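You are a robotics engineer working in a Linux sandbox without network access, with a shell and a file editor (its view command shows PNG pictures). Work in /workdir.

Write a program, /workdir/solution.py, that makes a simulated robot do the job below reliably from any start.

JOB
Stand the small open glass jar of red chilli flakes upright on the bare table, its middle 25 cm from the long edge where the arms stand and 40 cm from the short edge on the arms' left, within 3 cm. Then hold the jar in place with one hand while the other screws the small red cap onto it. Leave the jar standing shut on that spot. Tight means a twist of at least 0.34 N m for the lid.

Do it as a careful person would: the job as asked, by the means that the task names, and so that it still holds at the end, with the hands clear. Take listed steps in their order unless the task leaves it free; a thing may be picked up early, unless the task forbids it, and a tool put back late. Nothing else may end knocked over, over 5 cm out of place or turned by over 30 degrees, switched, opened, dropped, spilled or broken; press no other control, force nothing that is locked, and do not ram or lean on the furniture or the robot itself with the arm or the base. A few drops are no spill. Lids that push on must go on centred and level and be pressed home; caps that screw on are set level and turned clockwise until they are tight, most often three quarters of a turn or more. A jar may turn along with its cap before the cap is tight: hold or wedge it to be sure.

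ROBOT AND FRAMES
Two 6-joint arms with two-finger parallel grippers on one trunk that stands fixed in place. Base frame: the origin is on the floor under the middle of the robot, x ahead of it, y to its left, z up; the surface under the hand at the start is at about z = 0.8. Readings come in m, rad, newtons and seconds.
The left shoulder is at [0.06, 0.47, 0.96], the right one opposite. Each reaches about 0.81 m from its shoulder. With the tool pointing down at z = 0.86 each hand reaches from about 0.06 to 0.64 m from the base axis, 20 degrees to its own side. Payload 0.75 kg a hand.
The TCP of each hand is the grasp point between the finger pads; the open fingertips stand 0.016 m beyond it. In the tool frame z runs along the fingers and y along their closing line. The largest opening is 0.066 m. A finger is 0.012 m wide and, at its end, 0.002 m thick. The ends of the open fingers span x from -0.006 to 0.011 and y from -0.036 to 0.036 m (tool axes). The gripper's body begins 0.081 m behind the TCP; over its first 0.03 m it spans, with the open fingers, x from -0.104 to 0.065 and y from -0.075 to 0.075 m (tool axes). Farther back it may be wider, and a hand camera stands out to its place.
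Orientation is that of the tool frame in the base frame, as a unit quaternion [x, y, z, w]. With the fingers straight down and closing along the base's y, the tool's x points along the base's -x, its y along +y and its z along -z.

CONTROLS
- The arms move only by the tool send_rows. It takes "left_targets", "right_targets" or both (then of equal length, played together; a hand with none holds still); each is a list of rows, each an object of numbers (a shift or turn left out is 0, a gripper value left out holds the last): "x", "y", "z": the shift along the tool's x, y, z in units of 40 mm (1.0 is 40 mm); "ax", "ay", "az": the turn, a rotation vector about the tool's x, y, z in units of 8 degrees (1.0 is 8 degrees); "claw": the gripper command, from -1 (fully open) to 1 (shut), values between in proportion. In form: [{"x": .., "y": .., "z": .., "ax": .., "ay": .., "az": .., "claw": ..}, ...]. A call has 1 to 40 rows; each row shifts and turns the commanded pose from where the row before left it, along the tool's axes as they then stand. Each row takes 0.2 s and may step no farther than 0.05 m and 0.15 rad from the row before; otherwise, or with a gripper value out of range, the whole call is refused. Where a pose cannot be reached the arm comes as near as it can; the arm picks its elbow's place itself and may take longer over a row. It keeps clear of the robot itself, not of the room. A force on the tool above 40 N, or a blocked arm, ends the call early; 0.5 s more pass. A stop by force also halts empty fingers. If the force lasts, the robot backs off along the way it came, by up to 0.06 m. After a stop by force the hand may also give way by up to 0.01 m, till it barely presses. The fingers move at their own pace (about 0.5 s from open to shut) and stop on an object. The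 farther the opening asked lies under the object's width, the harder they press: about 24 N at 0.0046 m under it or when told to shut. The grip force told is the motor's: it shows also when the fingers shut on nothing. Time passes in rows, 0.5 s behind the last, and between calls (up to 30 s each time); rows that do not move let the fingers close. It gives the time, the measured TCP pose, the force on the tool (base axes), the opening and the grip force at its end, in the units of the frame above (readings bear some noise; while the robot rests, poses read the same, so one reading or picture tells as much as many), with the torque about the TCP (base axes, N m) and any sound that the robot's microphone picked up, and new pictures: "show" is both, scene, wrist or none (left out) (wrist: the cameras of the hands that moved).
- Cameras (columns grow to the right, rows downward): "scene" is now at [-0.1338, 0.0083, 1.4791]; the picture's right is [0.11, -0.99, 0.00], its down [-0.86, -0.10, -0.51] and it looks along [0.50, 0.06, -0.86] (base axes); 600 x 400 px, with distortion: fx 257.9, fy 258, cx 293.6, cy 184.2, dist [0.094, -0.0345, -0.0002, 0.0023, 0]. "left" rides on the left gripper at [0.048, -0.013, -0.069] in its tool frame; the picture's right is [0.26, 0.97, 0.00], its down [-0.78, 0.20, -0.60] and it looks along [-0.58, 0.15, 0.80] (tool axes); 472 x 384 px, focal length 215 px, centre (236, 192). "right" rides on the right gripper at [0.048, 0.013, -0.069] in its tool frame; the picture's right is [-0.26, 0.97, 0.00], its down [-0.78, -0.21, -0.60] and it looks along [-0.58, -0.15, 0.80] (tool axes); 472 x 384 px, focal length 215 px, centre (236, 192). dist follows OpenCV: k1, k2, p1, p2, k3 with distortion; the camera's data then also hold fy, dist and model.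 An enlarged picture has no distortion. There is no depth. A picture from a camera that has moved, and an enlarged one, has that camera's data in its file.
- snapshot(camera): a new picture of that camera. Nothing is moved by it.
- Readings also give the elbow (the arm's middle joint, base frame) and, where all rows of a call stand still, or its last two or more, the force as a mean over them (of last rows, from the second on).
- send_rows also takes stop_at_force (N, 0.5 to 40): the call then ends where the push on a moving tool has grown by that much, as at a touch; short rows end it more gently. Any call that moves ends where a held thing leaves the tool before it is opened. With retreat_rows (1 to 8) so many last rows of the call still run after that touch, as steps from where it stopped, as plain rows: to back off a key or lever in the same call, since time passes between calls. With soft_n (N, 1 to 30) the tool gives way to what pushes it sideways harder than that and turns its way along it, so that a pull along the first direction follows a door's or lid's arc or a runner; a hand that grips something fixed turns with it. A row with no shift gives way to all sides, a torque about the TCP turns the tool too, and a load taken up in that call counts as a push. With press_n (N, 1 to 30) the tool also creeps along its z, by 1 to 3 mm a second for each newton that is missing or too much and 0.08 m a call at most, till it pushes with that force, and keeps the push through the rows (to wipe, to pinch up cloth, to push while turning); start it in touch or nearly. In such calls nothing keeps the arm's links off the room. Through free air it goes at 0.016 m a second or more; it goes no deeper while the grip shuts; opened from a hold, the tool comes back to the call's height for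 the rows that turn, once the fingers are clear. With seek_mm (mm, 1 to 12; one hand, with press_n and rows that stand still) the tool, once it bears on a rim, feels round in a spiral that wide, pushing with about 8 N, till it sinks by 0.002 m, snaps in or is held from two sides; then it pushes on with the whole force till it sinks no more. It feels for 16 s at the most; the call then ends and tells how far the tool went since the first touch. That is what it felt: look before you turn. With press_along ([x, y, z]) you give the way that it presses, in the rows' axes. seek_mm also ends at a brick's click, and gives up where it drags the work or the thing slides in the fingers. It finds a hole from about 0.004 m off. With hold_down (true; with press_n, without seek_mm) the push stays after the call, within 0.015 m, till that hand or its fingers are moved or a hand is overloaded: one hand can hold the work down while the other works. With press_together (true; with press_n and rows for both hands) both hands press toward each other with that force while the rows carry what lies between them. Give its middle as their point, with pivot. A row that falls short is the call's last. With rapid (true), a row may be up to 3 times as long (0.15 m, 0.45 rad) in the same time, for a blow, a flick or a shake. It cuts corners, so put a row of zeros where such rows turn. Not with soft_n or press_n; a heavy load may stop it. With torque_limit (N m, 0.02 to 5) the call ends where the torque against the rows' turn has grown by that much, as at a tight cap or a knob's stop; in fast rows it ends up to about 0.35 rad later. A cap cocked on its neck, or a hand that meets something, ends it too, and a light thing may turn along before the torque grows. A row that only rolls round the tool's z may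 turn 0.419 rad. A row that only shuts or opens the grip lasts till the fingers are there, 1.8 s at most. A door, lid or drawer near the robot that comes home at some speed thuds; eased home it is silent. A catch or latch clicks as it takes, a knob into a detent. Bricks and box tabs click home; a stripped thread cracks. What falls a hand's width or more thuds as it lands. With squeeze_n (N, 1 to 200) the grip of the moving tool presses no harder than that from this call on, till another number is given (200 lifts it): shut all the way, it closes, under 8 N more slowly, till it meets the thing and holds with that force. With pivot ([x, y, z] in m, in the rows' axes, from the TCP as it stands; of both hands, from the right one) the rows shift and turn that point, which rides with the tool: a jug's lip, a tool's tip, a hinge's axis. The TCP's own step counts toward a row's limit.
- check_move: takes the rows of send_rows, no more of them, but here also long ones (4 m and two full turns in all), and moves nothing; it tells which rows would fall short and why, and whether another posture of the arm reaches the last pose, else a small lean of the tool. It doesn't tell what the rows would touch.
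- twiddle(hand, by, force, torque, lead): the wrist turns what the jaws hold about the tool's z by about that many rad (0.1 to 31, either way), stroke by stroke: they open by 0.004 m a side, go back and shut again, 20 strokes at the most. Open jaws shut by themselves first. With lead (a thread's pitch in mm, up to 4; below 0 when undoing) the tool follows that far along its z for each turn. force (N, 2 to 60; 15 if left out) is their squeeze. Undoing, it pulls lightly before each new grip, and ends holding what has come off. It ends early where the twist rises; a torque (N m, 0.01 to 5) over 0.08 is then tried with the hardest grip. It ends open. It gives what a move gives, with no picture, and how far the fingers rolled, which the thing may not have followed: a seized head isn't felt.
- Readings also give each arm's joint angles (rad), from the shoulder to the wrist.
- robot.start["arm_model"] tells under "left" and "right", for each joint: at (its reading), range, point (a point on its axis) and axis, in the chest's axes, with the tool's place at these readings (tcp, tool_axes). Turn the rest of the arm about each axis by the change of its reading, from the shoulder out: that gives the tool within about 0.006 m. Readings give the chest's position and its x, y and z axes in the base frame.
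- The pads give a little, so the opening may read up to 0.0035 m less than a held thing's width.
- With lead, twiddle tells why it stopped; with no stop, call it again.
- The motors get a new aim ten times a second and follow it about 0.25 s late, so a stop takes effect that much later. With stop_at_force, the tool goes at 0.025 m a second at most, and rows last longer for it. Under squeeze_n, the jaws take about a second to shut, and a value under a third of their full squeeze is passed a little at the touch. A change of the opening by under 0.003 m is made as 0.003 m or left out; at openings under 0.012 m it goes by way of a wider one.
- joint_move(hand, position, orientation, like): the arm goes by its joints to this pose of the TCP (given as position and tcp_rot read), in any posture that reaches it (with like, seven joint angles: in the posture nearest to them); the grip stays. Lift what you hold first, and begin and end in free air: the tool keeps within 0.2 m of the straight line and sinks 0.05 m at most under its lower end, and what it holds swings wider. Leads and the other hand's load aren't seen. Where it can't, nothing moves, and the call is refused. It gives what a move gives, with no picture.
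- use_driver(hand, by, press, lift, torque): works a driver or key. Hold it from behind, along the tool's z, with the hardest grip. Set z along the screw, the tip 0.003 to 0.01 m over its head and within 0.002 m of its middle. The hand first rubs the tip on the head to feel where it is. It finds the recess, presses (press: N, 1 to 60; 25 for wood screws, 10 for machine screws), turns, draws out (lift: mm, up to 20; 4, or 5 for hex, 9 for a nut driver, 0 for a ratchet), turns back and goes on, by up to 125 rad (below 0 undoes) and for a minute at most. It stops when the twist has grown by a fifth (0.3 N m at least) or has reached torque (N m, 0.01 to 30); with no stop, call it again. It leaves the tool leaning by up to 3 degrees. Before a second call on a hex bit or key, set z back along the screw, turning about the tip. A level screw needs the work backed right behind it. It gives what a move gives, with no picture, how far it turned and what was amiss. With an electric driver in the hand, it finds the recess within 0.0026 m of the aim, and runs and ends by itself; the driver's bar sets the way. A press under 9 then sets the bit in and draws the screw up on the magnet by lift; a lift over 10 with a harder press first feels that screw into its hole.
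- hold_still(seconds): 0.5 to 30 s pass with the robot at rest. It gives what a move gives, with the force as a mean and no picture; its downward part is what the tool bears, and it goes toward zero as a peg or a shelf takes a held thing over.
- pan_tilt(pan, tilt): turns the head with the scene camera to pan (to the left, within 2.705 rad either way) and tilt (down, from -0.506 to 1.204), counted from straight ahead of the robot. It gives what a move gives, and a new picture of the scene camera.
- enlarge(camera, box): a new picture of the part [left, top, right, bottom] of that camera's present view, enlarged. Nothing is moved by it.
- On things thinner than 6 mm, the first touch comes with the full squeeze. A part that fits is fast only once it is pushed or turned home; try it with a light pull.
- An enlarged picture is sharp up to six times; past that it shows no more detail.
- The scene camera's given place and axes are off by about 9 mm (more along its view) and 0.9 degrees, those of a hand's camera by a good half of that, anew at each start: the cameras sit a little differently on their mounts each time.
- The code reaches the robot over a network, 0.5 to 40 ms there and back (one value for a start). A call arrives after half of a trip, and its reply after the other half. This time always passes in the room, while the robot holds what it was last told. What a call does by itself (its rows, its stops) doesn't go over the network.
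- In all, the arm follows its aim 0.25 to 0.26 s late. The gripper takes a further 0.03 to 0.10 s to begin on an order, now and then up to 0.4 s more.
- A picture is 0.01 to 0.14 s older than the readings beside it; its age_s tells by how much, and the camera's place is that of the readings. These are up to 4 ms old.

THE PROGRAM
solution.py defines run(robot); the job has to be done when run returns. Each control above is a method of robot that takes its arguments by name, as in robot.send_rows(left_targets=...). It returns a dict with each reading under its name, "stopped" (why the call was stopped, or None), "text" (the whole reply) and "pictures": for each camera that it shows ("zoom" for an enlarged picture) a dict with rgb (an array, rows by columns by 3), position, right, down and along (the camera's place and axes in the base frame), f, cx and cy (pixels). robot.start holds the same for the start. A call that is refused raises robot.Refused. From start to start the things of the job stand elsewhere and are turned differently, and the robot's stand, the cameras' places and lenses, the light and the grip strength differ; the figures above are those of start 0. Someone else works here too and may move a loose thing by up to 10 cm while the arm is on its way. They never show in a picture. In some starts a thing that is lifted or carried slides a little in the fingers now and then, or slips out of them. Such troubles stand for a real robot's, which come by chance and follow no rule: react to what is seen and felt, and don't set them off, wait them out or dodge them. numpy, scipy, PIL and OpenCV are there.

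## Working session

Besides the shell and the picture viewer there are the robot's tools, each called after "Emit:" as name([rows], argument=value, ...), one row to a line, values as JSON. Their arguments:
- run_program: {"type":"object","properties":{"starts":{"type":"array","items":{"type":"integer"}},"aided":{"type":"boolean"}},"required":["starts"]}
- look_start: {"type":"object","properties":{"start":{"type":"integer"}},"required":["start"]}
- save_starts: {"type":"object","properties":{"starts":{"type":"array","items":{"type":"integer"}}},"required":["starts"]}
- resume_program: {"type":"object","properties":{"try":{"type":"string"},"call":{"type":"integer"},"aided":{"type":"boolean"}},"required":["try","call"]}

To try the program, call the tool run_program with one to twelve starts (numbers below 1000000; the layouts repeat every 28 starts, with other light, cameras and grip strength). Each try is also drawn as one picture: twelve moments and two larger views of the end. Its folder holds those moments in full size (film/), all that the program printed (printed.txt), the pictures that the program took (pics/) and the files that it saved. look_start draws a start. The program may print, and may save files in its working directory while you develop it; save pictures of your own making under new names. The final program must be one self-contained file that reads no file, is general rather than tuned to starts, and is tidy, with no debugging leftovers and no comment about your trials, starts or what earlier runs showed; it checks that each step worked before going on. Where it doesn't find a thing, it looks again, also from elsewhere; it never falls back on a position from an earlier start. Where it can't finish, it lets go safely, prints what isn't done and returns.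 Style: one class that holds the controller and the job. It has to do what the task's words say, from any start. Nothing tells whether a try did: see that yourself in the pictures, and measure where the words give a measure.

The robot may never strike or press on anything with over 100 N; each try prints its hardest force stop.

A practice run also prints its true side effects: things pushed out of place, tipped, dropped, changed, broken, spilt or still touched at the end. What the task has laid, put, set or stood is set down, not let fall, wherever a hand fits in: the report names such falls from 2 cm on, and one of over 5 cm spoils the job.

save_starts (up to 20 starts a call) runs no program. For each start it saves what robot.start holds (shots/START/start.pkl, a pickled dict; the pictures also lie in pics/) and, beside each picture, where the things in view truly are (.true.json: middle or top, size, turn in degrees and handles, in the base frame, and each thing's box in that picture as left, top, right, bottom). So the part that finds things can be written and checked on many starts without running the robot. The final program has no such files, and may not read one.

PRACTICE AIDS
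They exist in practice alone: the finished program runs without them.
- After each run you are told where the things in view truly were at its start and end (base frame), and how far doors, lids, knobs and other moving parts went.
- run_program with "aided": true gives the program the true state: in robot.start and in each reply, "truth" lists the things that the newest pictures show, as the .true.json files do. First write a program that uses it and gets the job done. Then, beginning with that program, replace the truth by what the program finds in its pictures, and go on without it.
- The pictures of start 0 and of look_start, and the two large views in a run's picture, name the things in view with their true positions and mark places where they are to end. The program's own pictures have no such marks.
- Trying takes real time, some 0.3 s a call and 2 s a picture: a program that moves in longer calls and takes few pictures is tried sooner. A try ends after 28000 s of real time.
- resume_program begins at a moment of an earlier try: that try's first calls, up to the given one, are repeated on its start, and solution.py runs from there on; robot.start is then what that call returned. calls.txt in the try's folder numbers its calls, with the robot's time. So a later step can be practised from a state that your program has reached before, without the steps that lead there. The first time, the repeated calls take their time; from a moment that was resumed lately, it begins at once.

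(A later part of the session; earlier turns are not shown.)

```bash
cd /workdir; sed -n 330,760p dev/main.py
```

```text
    return np.stack([np.interp(at, along, c) for c in points[hull].T], 1), normals


def outline(thing, pose, view):
    """Points at which the thing's red or its label's white ends, the directions outward, and which are white."""
    points, normals = silhouette(thing.rings, pose, view)
    if not thing.label:
        return points, normals, np.zeros(len(points), bool)
    radius, low, high = thing.label
    eye = place(np.linalg.inv(pose), view.pose[:3, 3])
    sight = points - eye
    a, b = (sight[:, :2] ** 2).sum(1), sight[:, :2] @ eye[:2]
    entry = eye[2] + sight[:, 2] * (-b - np.sqrt(np.maximum(b * b - a * (eye[:2] @ eye[:2] - radius ** 2), 0))) / a
    bare = (entry < low - 0.002) | (entry > high + 0.002)
    parts = [(points[bare], normals[bare])]
    for height, inward in ((low, UP), (high, -UP)):
        edge = ring(radius, height)
        edge = edge[(unit(eye - edge)[:, :2] * edge[:, :2]).sum(1) > 0.25 * radius]
        here, onward, inside = (project(view.K, view.pose, place(pose, edge + 1e-3 * d))
                                for d in (0, np.cross(UP, edge), inward))
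        across = unit(onward - here) @ QUARTER
        parts.append((edge, across * np.sign((across * (inside - here)).sum(1))[:, None]))
    points, normals = silhouette([(radius, low), (radius, high)], pose, view)
    sides = (points[:, 2] > low + 0.002) & (points[:, 2] < high - 0.002)
    points, normals = map(np.vstack, zip(*parts, (points[sides], normals[sides])))
    return points, normals, np.arange(len(points)) >= len(points) - sides.sum()


def find_edges(view, world, normals, white, reach, detail):
    """Where the colour ends near these points, print finer than detail aside: pixels, which are sound, their size."""
    size = np.linalg.norm(world - view.pose[:3, 3], axis=1) / view.K[0, 0]
    pace = max(0.5 * size.mean(), 0.00015)
    span = int((reach + detail) / pace) + 7
    steps = np.arange(-span, span + 1) * pace
    pixels, outward = project(view.K, view.pose, world), normals / size[:, None]
    sideways = (outward @ QUARTER)[:, None] * np.array([-2, 0, 2])[:, None] * pace
    grid = pixels[:, None, None] + outward[:, None, None] * steps[:, None, None] + sideways[:, None]
    colours = sample(view.rgb, grid.reshape(len(world), -1, 2)).reshape(len(world), -1, 3, 3).mean(2)
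    half = int(detail / pace / 2)
    strength = np.where(white[:, None], grey_closing(colours[..., 2], (1, 2 * half + 1)),
                        grey_opening(colours @ REDNESS, (1, half // 3 * 2 + 1)))
    drop = -gaussian_filter1d(strength, 1.6, axis=1, order=1)
    k = 5 + np.argmax((drop / (1 + (steps / reach) ** 2))[:, 5:-5], axis=1)
    rows = np.arange(len(k))
    before, peak, after = (drop[rows, k + d] for d in (-1, 0, 1))
    shift = np.clip(0.5 * (before - after) / np.minimum(before - 2 * peak + after, -1e-6), -1, 1)
    found = pixels + outward * (steps[k] + shift * pace)[:, None]
    inner, outer = strength[rows, k - 4], strength[rows, k + 4]
    sound = (inner > np.where(white, 0.7, 0.27) * (colours[rows, k - 4, 0] + 20)) & (outer < 0.65 * inner)
    return found, sound & in_picture(view, found), size


def fit(views, guesses, plays):
    """Refines guesses of (thing, pose, spread) on the outlines in all views at once.

    Each view's play is how far its camera may be turned about the first thing's top, and shifted.
    Gives the poses, and for each view the share of each thing's outline that it shows where it should be.
    """
    things, starts, spreads = zip(*guesses)
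    n, middle = 5 * len(things), upright(place(starts[0], things[0].height * UP))
    spreads = [np.array(s)[[0, 0, 1, 2, 2]] for s in spreads] + [np.repeat(play, 3) for play in plays]
    prior, x = np.diag(np.concatenate(spreads) ** -2), np.zeros(n + 6 * len(views))

    def poses(x):
        cameras = [middle @ nudge(d) @ np.linalg.inv(middle) @ v.pose for v, d in zip(views, x[n:].reshape(-1, 6))]
        return cameras, [frame(T[:3, :3] @ turn([d[3], d[4], 0]), T[:3, 3] + d[:3])
                         for T, d in zip(starts, x[:n].reshape(-1, 5))]

    def misses(x):
        cameras, bodies = poses(x)
        return [((project(views[j].K, cameras[j], place(bodies[i], points)) - found) * normals).sum(1)
                for i, j, points, normals, found, _ in edges]

    for reach in (0.008, 0.008, 0.008, 0.004, 0.004, 0.002, 0.001, 0.001):
        edges, (cameras, bodies) = [], poses(x)
        for j, view in enumerate(views):
            view = SimpleNamespace(rgb=view.rgb, K=view.K, pose=cameras[j])
            for i, thing in enumerate(things):
                points, normals, white = outline(thing, bodies[i], view)
                world = place(bodies[i], points)
                found, sound, size = find_edges(view, world, normals, white, reach, thing.detail)
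                shown = max(in_picture(view, project(view.K, view.pose, world)).sum(), 0.6 * len(points))
                edges.append((i, j, points[sound], (normals * size[:, None])[sound], found[sound], shown))
        r0, J = jacobian(lambda x: np.concatenate(misses(x)), x)
        x0, width = x, 0.4 * reach
        for _ in range(8):
            r = r0 + J @ (x - x0)
            w = (width / (width ** 2 + r ** 2)) ** 2 / 6
            x = x - np.linalg.solve(J.T @ (J * w[:, None]) + prior, J.T @ (w * r) + prior @ x)
    shares = [np.sum(np.abs(r) < 0.0007) / e[5] for e, r in zip(edges, misses(x))]
    return poses(x)[1], np.reshape(shares, (len(views), -1))


def locate(view, thing, starts, spread, *others):
    """The pose, refined from the best of these starts, at which the views show the thing, or None; and its share."""
    best, found = thing.support, None
    plays = [FIXED] + [SCENE_PLAY] * len(others)
    for start in starts:
        toward = unit(view.pose[:3, 3] - start[:3, 3]) * [1, 1, 0]
        for nearer in (0, 0.004):
            (pose,), shares = fit([view, *others], [(thing, shifted(start, nearer * toward), spread)], plays)
            if shares.mean() > best:
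                best, found = shares.mean(), pose
    return found, best


class JarCapper:
    """The arms' controller and the job. A step that finds something amiss raises RuntimeError."""

    def __init__(self, robot):
        self.robot = robot
        self.state = robot.start
        self.chest = frame(np.array(robot.start["chest axes"]).T, robot.start["chest position"])
        self.model = {h: {k: np.array(v, float) for k, v in robot.start["arm_model"][h].items()} for h in HANDS}
        self.shoulder = {h: place(self.chest, self.model[h]["point"][1]) for h in HANDS}
        self.aim = {h: self.joints(h) for h in HANDS}
        self.sag, self.friction = ({h: typical for h in HANDS} for typical in (SAG, FRICTION))
        self.pressing = {h: False for h in HANDS}
        self.lowest = TABLE_Z
        self.mount = {h: np.linalg.inv(self.forward(h, self.aim[h])) @ as_view(robot.start["pictures"][h]).pose
                      for h in HANDS}
        self.errors = np.zeros(31)
        self.sightings = []
        self.lens = self.table = self.goal = self.spot = self.bowl = None
        self.cap, self.jar = (SimpleNamespace(**kind, pose=None, grasp=None, taken=None) for kind in (CAP, JAR))
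        self.things = {"left": self.cap, "right": self.jar}
        self.standing = self.seated = self.wedged = self.tight = False

    def call(self, control, **arguments):
        try:
            reply = getattr(self.robot, control)(**arguments)
        except self.robot.Refused as refusal:
            raise RuntimeError(f"{control} was refused: {refusal}") from None
        if "left_position" in reply:
            self.state = reply
            for hand in (h for h in HANDS if f"({h} hand)" in reply["text"] and reply["stopped"]):
                self.aim[hand] = self.joints(hand)
        return reply

    # Kinematics

    def forward(self, hand, q, with_jacobian=False):
        """Tool pose as the motors would read it at these joint angles."""
        m, T, lines = self.model[hand], self.chest, []
        for i, angle in zip(JOINTS, q):
            axis, point = unit(m["axis"][i]), m["point"][i]
            lines.append((T[:3, :3] @ axis, place(T, point)))
            R = turn(axis * (angle - m["at"][i]))
            T = T @ frame(R, point - R @ point)
        U, _, V = np.linalg.svd(m["tool_axes"].T)
        T = T @ frame(U @ V, m["tcp"])
        if not with_jacobian:
            return T
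        axes, points = np.array(lines).transpose(1, 0, 2)
        return T, np.hstack([np.cross(axes, T[:3, 3] - points), axes]).T

    def joints(self, hand):
        """Joint readings, sharpened by the finer reading of the tool's position."""
        q = np.array(self.state[hand + "_joint angles"])[JOINTS]
        T, J = self.forward(hand, q, True)
        J = J[:3]
        return q + J.T @ np.linalg.solve(J @ J.T + 0.04 * np.eye(3), self.state[hand + "_position"] - T[:3, 3])

    def arm_errors(self, hand, errors=None):
        """An arm's joint offsets, the error of its camera's mount, and that of the table's height."""
        errors = self.errors if errors is None else errors
        start = 7 + 12 * HANDS.index(hand)
        return errors[start:start + 6], errors[start + 6:start + 12], errors[6]

    def tool(self, hand, q=None, errors=None):
        """True tool pose at these joint readings."""
        offsets, _, height = self.arm_errors(hand, errors)
        return shifted(self.forward(hand, (self.joints(hand) if q is None else q) + offsets), height * UP)

    def camera(self, hand, q=None, errors=None):
        return self.tool(hand, q, errors) @ self.mount[hand] @ nudge(self.arm_errors(hand, errors)[1])

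    def scene_camera(self, errors=None):
        return self.lens.pose @ nudge((self.errors if errors is None else errors)[:6])

    def bearing(self, hand, point):
        return np.arctan2(*(point - self.shoulder[hand])[1::-1])

    def solve(self, hand, goal, flat=False):
        """Joint readings that truly put the tool at goal; flat keeps the forearm unrolled and frees the heading.

        The elbow stays bent, so at the end of the reach the tool leans.
        """
        offsets, _, height = self.arm_errors(hand)
        low, high = self.model[hand]["range"][JOINTS].T + [[0.03], [-0.03]]
        low[ELBOW] = 0.58
        q, free = np.clip(self.joints(hand), low, high), np.ones(6)
        if flat:
            q[FOREARM] = free[FOREARM] = 0
        elif goal[2, 2] < -0.9:
            q[FOREARM], q[WRIST] = 0, 1.5
        for turning in (0.3, 0.02):
            weight = np.array([1, 1, 1, turning, turning, 0 if flat else turning])
            for _ in range(60):
                T, J = self.forward(hand, q + offsets, True)
                J, gap = J * weight[:, None] * free, pose_gap(shifted(goal, -height * UP), T) * weight
                step = np.linalg.solve(J.T @ J + (1e-6 + 0.1 * gap @ gap) * np.eye(6), J.T @ gap)
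                q = np.clip(q + step, low, high)
                if np.abs(step).max() < 1e-5:
                    break
            free[ELBOW] = q[ELBOW] > low[ELBOW]
        return q

    # Motion

    def send(self, hand, aim, pace=None):
        """Moves the joints' aim along a line in joint space, or outright without a pace; False if it was stopped."""
        last, end = self.forward(hand, self.aim[hand]), self.forward(hand, aim)
        wrist_straightens = np.abs(np.linspace(self.aim[hand][WRIST], aim[WRIST])).min() < 0.12
        if pace is None or wrist_straightens:
            reply = self.call("joint_move", hand=hand, position=end[:3, 3].tolist(), like=np.insert(aim, 2, 0).tolist(),
                              orientation=Rotation.from_matrix(end[:3, :3]).as_quat().tolist())
        else:
            gap, rows = pose_gap(end, last), []
            count = np.ceil(max(np.linalg.norm(gap[:3]) / pace, np.linalg.norm(gap[3:]) / 0.12,
                                np.abs(aim - self.aim[hand]).max() / 0.12, 1))
            for q in np.linspace(self.aim[hand], aim, min(int(count), 40) + 1)[1:]:
                pose = self.forward(hand, q)
                step, last = np.linalg.inv(last) @ pose, pose
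                values = np.r_[step[:3, 3] / 0.04, rotvec(step[:3, :3]) / np.radians(8)]
                rows.append(dict(zip(("x", "y", "z", "ax", "ay", "az"), map(float, values))))
            reply = self.call("send_rows", **{hand + "_targets": rows})
        arrived = not reply["stopped"] and "out of reach" not in reply["text"]
        self.aim[hand] = aim if arrived else self.joints(hand)
        return arrived

    def drive(self, hand, target, pace=0.02, touching=False):
        """Takes the joints to target, aiming past it by the sag and friction that are learnt in free air."""
        start, sag, friction = self.joints(hand), self.sag[hand], self.friction[hand]
        side = np.sign(target - start) * (np.abs(target - start) > [0.001, 0.003, 0.003, 0.002, 0.002, 0.004])
        target = np.where(side, target, start)
        aim = target + sag + side * friction
        if touching and self.pressing[hand]:
            aim = np.where(side, aim, self.aim[hand])
        arrived, self.pressing[hand] = self.send(hand, aim, pace), touching
        self.check_grasp(self.things[hand])
        if arrived and not touching:
            miss = np.clip(target - self.joints(hand), -0.015, 0.015)
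            self.sag[hand] = np.clip(sag + 0.5 * miss, SAG - MOST_SAG, SAG + MOST_SAG)
            self.friction[hand] = np.clip(friction + 0.15 * side * miss, 0.7 * FRICTION, 1.4 * FRICTION)
        return arrived

    def go(self, hand, goal, pace=0.02, within=None, touching=False):
        """Moves the true tool to goal and, given limits, settles it within them."""
        flat, stops = hand == "right" and goal[2, 2] > -0.97, 0
        for _ in range(6):
            if not touching:
                goal = shifted(goal, max(self.lowest - goal[2, 3], 0) * UP)
            start, target = self.tool(hand), self.solve(hand, goal, flat)
            if not self.drive(hand, target, pace, touching):
                stops += 1
                if stops == 4:
                    raise RuntimeError(f"the {hand} arm is held up")
            elif within is None or is_within(pose_gap(self.tool(hand, target), self.tool(hand)), within):
                return
            else:
                self.feel_table(hand, start, goal)

    def feel_table(self, hand, start, goal):
        """Notes how low the tool may go if its fingertips bear on the table: it is pushed up and hasn't sunk."""
        height = self.tool(hand)[2, 3]
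        stalled = max(start[2, 3] - 0.0003, goal[2, 3] + 0.001) < height < TABLE_Z + 0.03
        if stalled and self.state[hand + "_wrist_force"][2] > 10:
            self.lowest = height + 0.0015

    def ease(self, shift, touching=False):
        """A small shift of the left fingertips by the fewest joints, which is the most exact."""
        q = self.joints("left")
        _, J = jacobian(lambda q: place(self.tool("left", q), CAP_HEIGHT * UP), q)
        q[[WAIST, SHOULDER, WRIST]] += np.linalg.solve(J[:, [WAIST, SHOULDER, WRIST]], shift)
        self.drive("left", q, 0.004, touching)

    def grip(self, hand, gap):
        """Opens or shuts the fingers to gap; an arm that presses goes slack first, so that it doesn't jump."""
        self.things[hand].grasp = None
        if self.pressing[hand]:
            self.pressing[hand] = False
            self.send(hand, self.joints(hand) + self.sag[hand], 0.01)
        rows = [{"claw": float(np.clip(1 - 2 * gap / OPEN, -1, 1))}]
        for _ in range(3):
            if not self.call("send_rows", **{hand + "_targets": rows})["stopped"]:
                return self.state[hand + "_finger_gap"]
        raise RuntimeError(f"the {hand} fingers are held up")

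    def check_grasp(self, thing):
        if thing.grasp is not None and self.state[thing.hand + "_finger_gap"] < 0.025:
            thing.grasp = None
            raise RuntimeError(f"the {thing.name} slipped out of the fingers")

    def withdraw(self, hand):
        """Opens the hand, lifts it clear and parks it out of the scene camera's way."""
        park = hand_pose([0.33, 0.94 * self.shoulder[hand][1], 1.14], 0)
        if self.state[hand + "_finger_gap"] < OPEN - 0.004:
            self.grip(hand, OPEN)
        T = self.tool(hand)
        if T[2, 3] < 0.935:
            self.go(hand, shifted(T, (0.945 - T[2, 3]) * UP), 0.01)
        if T[2, 3] < 0.98:
            self.go(hand, shifted(T, (1.0 - T[2, 3]) * UP - 0.05 * level(self.bearing(hand, T[:3, 3]))))
        if apart(T[:3, 3], park[:3, 3]) > 0.03:
            self.go(hand, park, 0.035)
            self.send(hand, self.aim[hand])

    # Seeing

    def zoom(self, centre, power):
        """Enlarged scene picture around a point."""
        seen = place(np.linalg.inv(self.scene_camera()), centre)
        pixel = cv2.projectPoints(seen[None], np.zeros(3), np.zeros(3), self.lens.K, self.lens.dist)[0].ravel()
        whole = np.array(self.lens.rgb.shape[1::-1])
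        corner = np.clip(pixel - whole / power / 2, 0, whole - whole / power)
        box = [int(c) for c in np.r_[corner, corner + whole / power]]
        return as_view(self.call("enlarge", camera="scene", box=box)["pictures"]["zoom"], self.scene_camera())

    def survey(self):
        """Builds a sharp mosaic of the near part of the table."""
        self.call("pan_tilt", pan=0.15, tilt=0.88)
        picture = self.call("snapshot", camera="scene")["pictures"]["scene"]
        self.lens = as_view(picture)
        self.lens.dist = np.array(picture["dist"], float)
        K = np.array([[1000.0, 0, 900], [0, 1000, 400], [0, 0, 1]])
        total, weight = np.zeros((900, 1800, 3), np.float32), np.zeros((900, 1800, 1), np.float32)
        for x in (0.62, 0.28):
            for y in (0.44, 0.08, -0.28):
                tile = self.zoom(np.array([x, y, TABLE_Z]), 3.6)
                ramp = np.minimum.outer(*[np.minimum(np.arange(n), np.arange(n)[::-1]) for n in tile.rgb.shape[:2]])
                warp = (K @ np.linalg.inv(tile.K))[:2]
                ramp = cv2.warpAffine(ramp.clip(0, 30).astype(np.float32), warp, (1800, 900))[..., None]
                total += cv2.warpAffine(tile.rgb, warp, (1800, 900), flags=cv2.INTER_CUBIC) * ramp
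                weight += ramp
        rgb = np.maximum(total / np.maximum(weight, 1e-6), 1) * (weight > 0)
        self.table = SimpleNamespace(rgb=rgb, K=K, pose=self.scene_camera())

    def hand_views(self, *hands):
        pictures = self.call("send_rows", **{h + "_targets": [{}] for h in hands}, show="wrist")["pictures"]
        return [as_view(pictures[h], self.camera(h)) for h in hands]

    def count_sightings(self, hand):
        return sum(s.hand == hand for s in self.sightings)

    def look(self, hand):
        """A picture from the hand, which also betters the arm's model where enough of the table shows."""
        view, = self.hand_views(hand)
        pairs = register(view, self.table, 60 if self.count_sightings(hand) < 2 else 24)
        if pairs:
            self.sightings.append(SimpleNamespace(hand=hand, q=self.joints(hand), K=view.K, play=np.zeros(6),
                                                  pairs=pairs))
            self.calibrate()
            view.pose = self.camera(hand)
        return view

    def calibrate(self):
        """Fits joint offsets, camera mounts and the scene camera's pose to all sightings."""
        arm = [0.06] * 6 + [0.007] * 3 + [0.004] * 3
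        prior = np.diag(np.array([0.012] * 3 + [0.008] * 3 + [0.004] + arm * 2) ** -2)
        play = np.diag(np.array([0.002, 0.002, 0.003, 0.004, 0.004, 0.008]) ** -2)

        def miss(x):
            errors = self.errors.copy()
            errors[used] = x
            pixels, source, weights = s.pairs
            points = on_level(self.table.K, self.scene_camera(errors), source)
            seen = project(s.K, self.camera(s.hand, s.q + s.play, errors), points)
            return np.einsum("nij,nj->ni", weights, seen - pixels).ravel() / 0.4

        for _ in range(6):
            A, b, parts = prior.copy(), prior @ self.errors, []
            for s in self.sightings:
                used = np.r_[0:7, 7 + 12 * HANDS.index(s.hand) + np.arange(12)]
                r, J = jacobian(miss, self.errors[used])
                P = J[:, 7:13]
                solved = np.linalg.solve(P.T @ P + play, np.c_[P.T @ J, P.T @ r + play @ s.play])
                A[np.ix_(used, used)] += J.T @ J - J.T @ P @ solved[:, :-1]
                b[used] += J.T @ r - J.T @ P @ solved[:, -1]
                parts.append((s, used, solved))
            step = -np.linalg.solve(A, b)
            self.errors = self.errors + step
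            for s, used, solved in parts:
                s.play = s.play - solved[:, -1] - solved[:, :-1] @ step[used]
            if np.abs(step).max() < 5e-4:
                break
        self.table.pose = self.scene_camera()

    def learn_arm(self, hand, poses):
        """Looks at the table from these poses (x, y, z, heading, pitch) till three looks are placed."""
        for *position, heading, pitch in poses:
            if self.count_sightings(hand) < 3:
                self.go(hand, hand_pose(position, heading, np.radians(pitch)), 0.035)
                self.look(hand)
        self.withdraw(hand)
        if self.count_sightings(hand) < 2:
            raise RuntimeError(f"the {hand} camera doesn't make out the table")

    def make_out(self, thing, view, feet):
        """Whether the view shows the thing standing near one of these points, which then gives its pose."""
        starts = []
        for foot in feet:
            away = unit((foot - view.pose[:3, 3]) * [1, 1, 0])
            starts += [upright(self.floor(foot) + depth * away) for depth in (-0.016, -0.006, 0.006)]
        pose, share = locate(view, thing, starts, STANDING)
        found = share > 1.4 * thing.support
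        if found:
            thing.pose = pose
        return found

    def search(self, thing):
        """Finds a standing thing, and the bowl, with the scene camera or else from the hands."""
        for centre in ([0.4, -0.03], [0.45, 0.3], [0.45, -0.3]):
            wide = self.zoom(on_table(centre), 1.8)
            bowl = find_bowl(wide)
            self.bowl = self.bowl if bowl is None else bowl
            for foot in sorted(red_places(wide, thing), key=lambda p: p[0])[:4]:
                if self.make_out(thing, self.zoom(foot + thing.height / 2 * UP, 6), [foot]):
                    return
        for hand in (h for h in HANDS if self.things[h].grasp is None):
            for x, y in ((0.32, 0.25), (0.5, 0.25), (0.5, 0.05), (0.32, 0.0)):
                self.go(hand, hand_pose([x, y * np.sign(self.shoulder[hand][1]), 1.05], 0, np.radians(70)), 0.035)
                view = self.look(hand)
                if self.make_out(thing, view, red_places(view, thing)):
                    self.withdraw(hand)
                    return
            self.withdraw(hand)
        raise RuntimeError(f"the {thing.name} is nowhere to be seen")

    def confirm(self, thing, view):
        """Measures a standing thing anew, which has to be about where it was."""
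```

```bash
cd /workdir; sed -n 760,1220p dev/main.py
```

```text
        """Measures a standing thing anew, which has to be about where it was."""
        foot = thing.pose[:3, 3]
        pose, share = locate(view, thing, [upright(foot)], STANDING)
        nearby, better = locate(view, thing, [upright(foot + 0.025 * level(way)) for way in range(6)], STANDING)
        pose = nearby if better > share + 0.08 else pose
        if pose is None or apart(pose[:3, 3], foot) > 0.015:
            raise RuntimeError(f"the {thing.name} isn't where it was")
        thing.pose = pose

    def measure_hold(self, thing):
        """Measures how a thing sits in the fingers, where it may have slid or swung; False if that doesn't show."""
        view, = self.hand_views(thing.hand)
        self.check_grasp(thing)
        tool = self.tool(thing.hand)
        if thing is self.jar and self.state["right_finger_gap"] < thing.taken.gap - 0.004:
            pose = self.hanging_jar(view, tool)
        else:
            slid = [shifted(tool @ thing.grasp, -slide * UP) for slide in np.arange(0, thing.height / 2, 0.005)]
            pose, share = locate(view, thing, slid, thing.in_hand)
            if share < 2.3 * thing.support:
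                leaning, better = locate(view, thing, swung(slid[::2], tool), LOOSE)
                pose = leaning if pose is None or better > share + 0.08 else pose
        if pose is not None:
            thing.pose, thing.grasp = pose, np.linalg.inv(tool) @ pose
        return pose is not None

    def hanging_jar(self, view, tool):
        """The jar's pose once it has slid down to its neck, where the hand's camera sees too little of it alone."""
        jar, grip = self.jar, tool[:3, 3]
        plumb = upright(np.maximum(grip - jar.height * UP, self.floor(grip)))
        starts = [shifted(plumb, rise * UP - back * level(heading_of(tool)))
                  for rise in (-0.008, 0, 0.008) for back in (0, 0.01)]
        pose, share = locate(view, jar, swung(starts, tool), LOOSE, self.zoom(grip - jar.height / 2 * UP, 6))
        return pose if share > 1.4 * jar.support else plumb

    def sits_right(self, thing):
        """Whether a held thing is seen where it was in the fingers when they shut."""
        if not self.measure_hold(thing):
            return False
        moved = pose_gap(thing.grasp, thing.taken.grasp)
        return np.linalg.norm(moved[:3]) < thing.hover / 3.5 and tilt(thing.grasp, thing.taken.grasp[:3, 2]) < 0.15

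    def check_hold(self, thing):
        if not self.sits_right(thing):
            raise RuntimeError(f"the {thing.name} has slid in the fingers")

    def gauge(self):
        """Where the cap's foot is from the middle of the jar's rim, by all cameras, in the left hand's frame."""
        cap, jar = self.cap, self.jar
        views = self.hand_views(*HANDS) + [self.zoom(place(jar.pose, 0.07 * UP), 6)]
        self.check_grasp(cap)
        self.check_grasp(jar)
        start = cap.pose if cap.grasp is None else self.tool("left") @ cap.grasp
        toward = -level(self.bearing("right", self.spot))
        fits = [fit(views, [(jar, upright(self.foot(jar) + nearer * toward), (0.005, 0.003, 0.005)),
                            (cap, start, LOOSE)], [(0.01, 1e-4), (0.015, 0.004), SCENE_PLAY])
                for nearer in (0, 0.004)]
        poses, shares = max(fits, key=lambda found: found[1].max(0).sum())
        if shares.max(0).min() < 0.25:
            raise RuntimeError("the cap isn't seen over the jar")
        jar.pose, cap.pose = poses
        if cap.grasp is not None:
            cap.grasp = np.linalg.inv(self.tool("left")) @ cap.pose
        return cap.pose[:3, 3] - place(jar.pose, jar.height * UP)

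    def cap_is_on_jar(self):
        """Whether the scene camera shows the cap on the free jar, which then gives the cap's pose."""
        cap, jar = self.cap, self.jar
        starts = [jar.pose @ upright((jar.height + depth) * UP) for depth in (HOME, SEATED, 0)]
        pose, _ = locate(self.zoom(place(jar.pose, 0.07 * UP), 6), cap, starts, (0.003, 0.006, 0.05))
        if pose is None or apart(pose[:3, 3], jar.pose[:3, 3]) > 0.008:
            return False
        cap.pose = pose
        return True

    # Handling

    def room(self, T, *things):
        """Clearance of the gripper at T from the bowl and from these standing things."""
        cylinders = [(t.pose[:3, 3], t.width / 2, t.pose[2, 3] + t.height) for t in things if t.pose is not None]
        if self.bowl is not None:
            cylinders.append((self.bowl, BOWL_RADIUS, BOWL_RIM))
        return min([clearance(T, *c) for c in cylinders], default=1.0)

    def jar_pose(self, foot, height, pitch):
        return hand_pose(foot + height * UP, self.bearing("right", foot), pitch)

    def floor(self, point):
        """The point under this one on which a thing would stand."""
        in_bowl = self.bowl is not None and apart(point, self.bowl) < 0.05
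        return np.r_[point[:2], BOWL_FLOOR if in_bowl else TABLE_Z]

    def close_in(self, thing, grasp_pose, offsets, within):
        """Comes up to a standing thing by way of offsets from its grasp pose, looking at each, and grips it."""
        hand = thing.hand
        for offset in offsets:
            self.go(hand, shifted(grasp_pose(), offset), within=(0.004, 0.006, 0.03))
            self.confirm(thing, self.look(hand))
        for _ in range(3):
            self.go(hand, grasp_pose(), 0.008, within)
            self.confirm(thing, *self.hand_views(hand))
            if is_within(pose_gap(grasp_pose(), self.tool(hand)), (2 * within[0], 2 * within[1], 1)):
                break
        self.shut(thing)
        self.confirm(thing, *self.hand_views(hand))
        thing.grasp = thing.taken.grasp = np.linalg.inv(self.tool(hand)) @ thing.pose

    def shut(self, thing):
        gap = self.grip(thing.hand, 0)
        if not -0.006 < gap - thing.width < 0.003:
            raise RuntimeError(f"the fingers didn't close on the {thing.name}")
        tool = self.tool(thing.hand)
        thing.grasp = np.linalg.inv(tool) @ thing.pose
        thing.taken = SimpleNamespace(grasp=thing.grasp, gap=gap, height=tool[2, 3],
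                                      pitch=np.arccos(tool[:3, 2] @ level(heading_of(tool))))

    def foot(self, thing):
        return place(self.tool(thing.hand), thing.grasp[:3, 3])

    def carry(self, thing, foot, pace=0.015, within=None, heading=None, touching=False):
        """Takes a held thing's foot to a point, upright as far as the hand may turn, else with its low edge there."""
        heading = self.bearing(thing.hand, foot) if heading is None else heading
        R = hand_pose(foot, heading, thing.taken.pitch)[:3, :3]
        axis = np.cross(R @ thing.grasp[:3, 2], UP)
        lean = np.linalg.norm(axis)
        if lean > thing.lean[0]:
            R = turn(axis * min(thing.lean[1] / lean, 1)) @ R
            foot = foot + thing.width / 2 * max(lean - thing.lean[1], 0) * UP
        self.go(thing.hand, frame(R, foot - R @ thing.grasp[:3, 3]), pace, within, touching)

    def lift(self, thing, height):
        """Raises a gripped thing straight up and checks that it came along."""
        self.carry(thing, self.floor(self.foot(thing)) + height * UP, 0.01, heading=heading_of(self.tool(thing.hand)))
        self.check_hold(thing)

    def set_down(self, thing):
        """Lowers a held thing straight down till it bears on what is under it, and lets go."""
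        for depth in (0.002, 0.005, 0.008, 0.012):
            self.carry(thing, self.floor(self.foot(thing)) - depth * UP, 0.006,
                       heading=heading_of(self.tool(thing.hand)), touching=True)
            self.measure_hold(thing)
            point = self.floor(self.foot(thing))
            if self.foot(thing)[2] < point[2] + 0.003 + thing.width / 2 * tilt(thing.pose):
                break
        thing.pose = upright(point)
        self.grip(thing.hand, OPEN)

    # The job

    def prepare(self):
        """Learns the arms' errors and measures the spot."""
        self.sightings = []
        self.survey()
        self.learn_arm("left", [(0.33, 0.3, 0.98, 0.6, 90), (0.45, 0.15, 0.96, -1.9, 90), (0.35, 0.12, 0.96, 0.9, 90),
                                (0.4, 0.25, 1.02, -0.6, 90), (0.42, 0.2, 1.0, 1.5, 90)])
        self.learn_arm("right", [(0.33, -0.25, 1.02, 1.9, 90), (0.36, -0.05, 1.0, 0.2, 90), (0.45, 0.05, 1.0, 0.9, 55),
                                 (0.4, 0.0, 1.02, 0.9, 70), (0.35, 0.1, 1.0, 1.1, 50)])
        self.goal = find_goal(self.table)
        if self.goal is None:
            raise RuntimeError("the table's edges don't show")

    def choose_spot(self):
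        """The place well inside the tolerance that eases the left arm's reach and clears the bowl."""
        def worth(spot):
            room = self.room(self.jar_pose(spot, HOLD_HEIGHT, HOLD_PITCH))
            stretch = max(apart(spot, self.shoulder["left"]) - 0.55, 0)
            return 2 * min(room, 0.004) - stretch - 0.3 * apart(spot, self.goal)

        self.spot = max((self.goal + distance * level(heading) for distance in np.linspace(0, 0.018, 4)
                         for heading in np.arange(0, 2 * np.pi, 0.25)), key=worth)

    def cap_heading(self, stroke=-1):
        """The left hand's heading at the start (1) or end (-1) of a stroke; between them it clears the right hand."""
        return self.bearing("right", self.goal) + stroke * HALF_STROKE

    def cap_rest(self):
        """A place on the table that is out of the right arm's way."""
        return self.goal + [-0.06, 0.24, 0]

    def take_cap(self):
        """Picks the cap up and holds it low over its resting place."""
        cap, usual = self.cap, self.cap_heading()
        self.search(cap)

        def grasp_pose(heading):
            return hand_pose(place(cap.pose, CAP_HEIGHT * UP), heading)

        heading = max(usual + np.arange(-1.5, 1.8, 0.25),
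                      key=lambda h: min(self.room(grasp_pose(h), self.jar), 0.03) - 0.002 * abs(h - usual))
        self.close_in(cap, lambda: grasp_pose(heading), [0.14 * UP, 0.04 * UP], (0.001, 0.001, 0.012))
        self.lift(cap, cap.hover)
        self.carry(cap, self.cap_rest() + cap.hover * UP, 0.02, heading=usual)

    def fetch_jar(self):
        """Lifts the jar from above, as out of the bowl, and stands it where it can be taken from the side."""
        jar = self.jar

        def grasp_pose():
            return self.jar_pose(jar.pose[:3, 3], PICK_HEIGHT, PICK_PITCH)

        def worth(point):
            return min(self.room(self.jar_pose(point, HOLD_HEIGHT, HOLD_PITCH)), 0.02) - 0.1 * apart(point, self.goal)

        back = -grasp_pose()[:3, 2]
        self.close_in(jar, grasp_pose, [0.15 * back, 0.085 * back], (0.0015, 0.003, 0.015))
        halt = max((on_table(self.shoulder["right"]) + 0.655 * level(self.bearing("right", self.goal) + swing)
                    for swing in np.arange(0, 0.21, 0.02)), key=worth)
        start, high = on_table(self.foot(jar)), (BOWL_RIM - TABLE_Z + 0.03) * UP
        self.lift(jar, jar.hover)
        if self.bowl is not None and apart(start, self.bowl) < BOWL_RADIUS + 0.03:
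            self.carry(jar, start + high)
            self.check_hold(jar)
            self.carry(jar, start + high + unit(halt - start) * min(apart(halt, start), 0.125), 0.025)
        self.carry(jar, halt + jar.hover * UP, 0.02)
        self.measure_hold(jar)
        self.set_down(jar)
        for pitch in np.linspace(PICK_PITCH, HOLD_PITCH, 4)[1:-1]:
            self.go("right", self.jar_pose(jar.pose[:3, 3], HOLD_HEIGHT + 0.015, pitch))

    def hold_jar(self, above):
        """Grips the jar from the side, after a look from that much higher."""
        self.close_in(self.jar, lambda: self.jar_pose(self.jar.pose[:3, 3], HOLD_HEIGHT, HOLD_PITCH), [above * UP],
                      (0.002, 0.003, 0.015))

    def shift_jar(self):
        """Carries the jar to its spot in short legs, so that it isn't dragged far if it slides down."""
        jar, start = self.jar, on_table(self.foot(self.jar))
        self.lift(jar, jar.hover)
        for point in np.linspace(start, self.spot, 2 + int(apart(start, self.spot) / 0.03))[1:]:
            self.carry(jar, point + jar.hover * UP, 0.01)
            self.check_hold(jar)
        if apart(self.foot(jar), self.spot) > 0.002:
            self.carry(jar, self.spot + 0.8 * jar.hover * UP, 0.01, (0.002, 0.01, 0.03))
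            self.check_hold(jar)
        self.set_down(jar)

    def stand_jar(self):
        """Ends with the jar on its spot and the right hand holding it from the side."""
        jar, self.standing = self.jar, False
        self.search(jar)
        self.choose_spot()
        beside = self.jar_pose(jar.pose[:3, 3], HOLD_HEIGHT, HOLD_PITCH)
        if 0.6 < apart(beside[:3, 3], self.shoulder["right"]) < 0.78 and self.room(beside) > 0:
            self.go("right", shifted(beside, 0.14 * UP - 0.04 * beside[:3, 2]), 0.03)
            self.go("right", shifted(beside, 0.075 * UP), within=(0.003, 0.01, 0.03))
        else:
            self.fetch_jar()
        self.hold_jar(0.016)
        for _ in range(3):
            if apart(jar.pose[:3, 3], self.spot) < 0.008 and apart(jar.pose[:3, 3], self.goal) < TOLERANCE - 0.008:
                break
            self.shift_jar()
            self.hold_jar(0.008)
        if apart(jar.pose[:3, 3], self.goal) > TOLERANCE - 0.004:
            raise RuntimeError("the jar doesn't stand on its spot")
        self.standing = True

    def beside_jar(self):
        """A point for the cap's foot from which it can pass level over the neck."""
        return on_table(self.jar.pose[:3, 3]) - 0.1 * level(self.bearing("left", self.spot)) + 0.117 * UP

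    def bring_cap(self):
        """Takes the cap up to the jar, after a new grip if it has slid in the fingers."""
        cap, heading = self.cap, self.cap_heading()
        if not self.sits_right(cap):
            self.set_down(cap)
            self.close_in(cap, lambda: hand_pose(place(cap.pose, CAP_HEIGHT * UP), heading), [0.02 * UP],
                          (0.001, 0.001, 0.012))
            self.lift(cap, cap.hover)
        self.carry(cap, self.beside_jar(), heading=heading)
        if not self.measure_hold(cap):
            raise RuntimeError("the cap isn't seen in the fingers")

    def reach_for_cap(self):
        """Brings the open left hand down around the cap that lies on the jar."""
        for height in (0.09, 0.03, 0):
            self.go("left", hand_pose(place(self.cap.pose, (CAP_HEIGHT + height) * UP), self.cap_heading()),
                    within=(0.003, 0.004, 0.03))
            self.gauge()

    def ground_jar(self):
        """Presses the held jar back on the table where the cap has drawn it up."""
        for _ in range(3):
            tool = self.tool("right")
            if tool[2, 3] > self.jar.taken.height + 0.002:
                self.go("right", shifted(tool, (self.jar.taken.height - 0.002 - tool[2, 3]) * UP), 0.005, touching=True)

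    def seat_cap(self):
        """Lowers the cap over the neck, which it passes only when centred within a millimetre."""
        cap, jar, heading = self.cap, self.jar, self.cap_heading()
        for _ in range(5):
            self.carry(cap, place(jar.pose, (jar.height + 0.012) * UP), 0.012, (0.003, 0.004, 0.02), heading)
            self.ground_jar()
            self.gauge()
            self.carry(cap, place(jar.pose, (jar.height + 0.005) * UP), 0.005, (0.0015, 0.002, 0.015), heading)
            offset = self.gauge()
            for _ in range(3):
                if np.hypot(*offset[:2]) > 0.0006:
                    self.ease(-offset * [1, 1, 0])
                    offset = self.gauge()
            if self.feel_for_neck(offset) and self.let_cap_settle():
                return
            self.lift_cap_off()
        raise RuntimeError("the cap doesn't go over the neck")

    def feel_for_neck(self, offset):
        """Presses the cap down and pushes it past the middle, ever farther while it sticks; True once it is seated."""
        push, extra = np.zeros(2), 0.0
        for _ in range(14):
            depth = SEATED - 0.002 if offset[2] < -0.003 else -0.004
            self.ease(np.r_[push, depth - offset[2]], touching=True)
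            before, offset = offset, self.gauge()
            if offset[2] < SEATED or np.hypot(*offset[:2]) > 0.0035:
                break
            if offset[2] < min(before[2] - 0.001, -0.003):
                push, extra, self.pressing["left"] = np.zeros(2), 0.0, False
            else:
                extra = min(extra + (0.0012 if apart(offset, before) < 0.0003 else 0.0004), 0.005)
                push = -offset[:2] - (0.0006 + extra) * unit(offset[:2])
        return offset[2] < SEATED + 0.0007

    def let_cap_settle(self):
        """Opens the fingers a little; True if the cap lies true on the thread, else it is gripped again."""
        cap, jar = self.cap, self.jar
        self.grip("left", cap.width + 0.009)
        self.seated, cap.pose = True, upright(place(jar.pose, (jar.height + SEATED) * UP))
        offset = self.gauge()
        if offset[2] < SEATED + 0.002 and np.hypot(*offset[:2]) < 0.002 and tilt(cap.pose, jar.pose[:3, 2]) < 0.08:
            return True
        self.regrip_cap(self.cap_heading())
        return False

    def lift_cap_off(self):
        """Draws the gripped cap clear of the neck, harder each time, but not so hard that the jar comes along."""
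        for pull in np.linspace(0.008, 0.018, 6):
            self.ease(pull * UP, touching=True)
            self.seated = self.gauge()[2] < 0.002
            if not self.seated:
                return
        self.wedged = True
        raise RuntimeError("the cap is wedged on the neck")

    def regrip_cap(self, heading):
        """Rolls the opened hand to heading and grips the cap on the jar squarely; gives the wrist's friction."""
        cap = self.cap
        if cap.grasp is not None:
            self.grip("left", cap.width + 0.009)
        q = self.joints("left")
        q[ROLL] += heading - heading_of(self.tool("left"))
        self.drive("left", q)
        friction = -self.twist()
        self.ground_jar()
        for _ in range(4):
            self.gauge()
            gap = place(cap.pose, CAP_HEIGHT * UP) - self.tool("left")[:3, 3]
            if is_within(gap, (0.0015, 0.003, 0)):
                break
            self.ease(gap)
        self.shut(cap)
        return friction

    def twist(self):
        """The left wrist's torque against a clockwise turn."""
        return -self.forward("left", self.joints("left"))[:3, 2] @ self.state["left_torque"]

    def screw_cap(self):
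        """Turns the cap stroke by stroke till the twist is past tight by more than the noise of its readings."""
        frictions, twists = [], [0.0]
        for _ in range(8):
            frictions.append(self.regrip_cap(self.cap_heading(1)))
            end = self.joints("left")[ROLL] - 2 * HALF_STROKE
            while self.joints("left")[ROLL] > end + 0.03:
                q = self.joints("left")
                q[ROLL] = max(q[ROLL] - (0.25 if max(twists[-3:]) < 0.12 else 0.08), end)
                q[SHOULDER] += 0.006
                self.drive("left", q, touching=True)
                twists.append(self.twist() - np.clip(np.mean(frictions), 0.04, 0.1))
                if any(np.mean(twists[-n:]) > TIGHT + 0.1 / n for n in range(1, 6)):
                    self.tight = self.gauge()[2] < (SEATED + HOME) / 2
                    if self.tight:
                        return
                    self.lift_cap_off()
                    raise RuntimeError("the cap binds before it is down")
                if self.state["right_finger_gap"] < self.jar.taken.gap - 0.0018:
                    raise RuntimeError("the jar is working out of the fingers")
        raise RuntimeError("the cap doesn't get tight")

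    def regroup(self):
        """Sets down what is held and parks the hands; a cap that sits well is kept, over its resting place."""
        cap, jar = self.cap, self.jar
        if jar.grasp is not None and not self.standing:
            self.set_down(jar)
        if cap.grasp is not None and not self.seated:
            if apart(self.foot(cap), jar.pose[:3, 3]) < 0.05:
                self.carry(cap, on_table(self.foot(cap)) + 0.117 * UP, 0.006, heading=self.cap_heading())
                self.carry(cap, self.beside_jar(), heading=self.cap_heading())
            if self.foot(cap)[2] > TABLE_Z + 2 * cap.hover:
                self.carry(cap, self.cap_rest() + cap.hover * UP, heading=self.cap_heading())
            if not self.sits_right(cap):
                self.set_down(cap)
        if cap.grasp is None or self.seated:
            self.withdraw("left")
        self.withdraw("right")

    def carry_on(self):
        """Looks how far the job has come and does the rest."""
        cap, jar = self.cap, self.jar
        self.regroup()
        if self.goal is None:
            self.prepare()
        self.search(jar)
        self.standing = apart(jar.pose[:3, 3], self.goal) < TOLERANCE - 0.003
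        capped = cap.grasp is None and self.cap_is_on_jar()
        self.seated, self.tight = self.seated and capped, self.tight and capped
        if self.standing and self.tight:
            return True
        if not capped and cap.grasp is None:
            self.take_cap()
        self.stand_jar()
        if not self.tight:
            if capped:
                self.reach_for_cap()
                if not self.let_cap_settle():
                    self.lift_cap_off()
            else:
                self.bring_cap()
            if not self.seated:
                self.seat_cap()
            self.screw_cap()
        return False

    def let_go(self):
        """Sets down whatever is held and parks the hands, as far as that goes."""
        def lay_cap_down():
            if self.cap.grasp is not None:
                self.set_down(self.cap)

        for step in (self.regroup, lay_cap_down, self.regroup):
            try:
                step()
            except SETBACKS as setback:
                print(f"Setback: {setback}.")

    def work(self):
        for _ in range(14):
            try:
                if self.carry_on():
                    print("The jar stands shut on its spot.")
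                    return
            except SETBACKS as setback:
                print(f"Setback: {setback}.")
                if self.wedged:
                    break
        self.let_go()
        steps = {"standing the jar on its spot": self.standing, "setting the cap on": self.seated and not self.wedged,
                 "screwing it tight": self.tight, "the last check": False}
        print("Not done:", ", ".join(step for step, done in steps.items() if not done) + ".")


def run(robot):
    JarCapper(robot).work()
```

```bash
cd /workdir; cp dev/main.py solution.py; python -m pyflakes solution.py 2>&1 | head; python - <<'E'
import ast,re
s=open('/workdir/solution.py').read()
t=ast.parse(s)
names=set()
for n in ast.walk(t):
    if isinstance(n,(ast.FunctionDef,)): names.add(n.name)
    if isinstance(n,ast.Name) and isinstance(n.ctx,ast.Store): names.add(n.id)
    if isinstance(n,ast.Attribute) and isinstance(n.ctx,ast.Store): names.add(n.attr)
    if isinstance(n,ast.arg): names.add(n.arg)
for n in sorted(names):
    if len(re.findall(r'\b'+re.escape(n)+r'\b',s))<2: print("once:",n)
print(max(map(len,s.splitlines())))
E
grep -n "open(\|truth\|imwrite\|pickle\|print(" solution.py; cp solution.py dev/old/final_045.py
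```

```text
python3.13: No module named pyflakes
once: __init__
once: run
120
1201:                print(f"Setback: {setback}.")
1207:                    print("The jar stands shut on its spot.")
1210:                print(f"Setback: {setback}.")
1216:        print("Not done:", ", ".join(step for step, done in steps.items() if not done) + ".")
```

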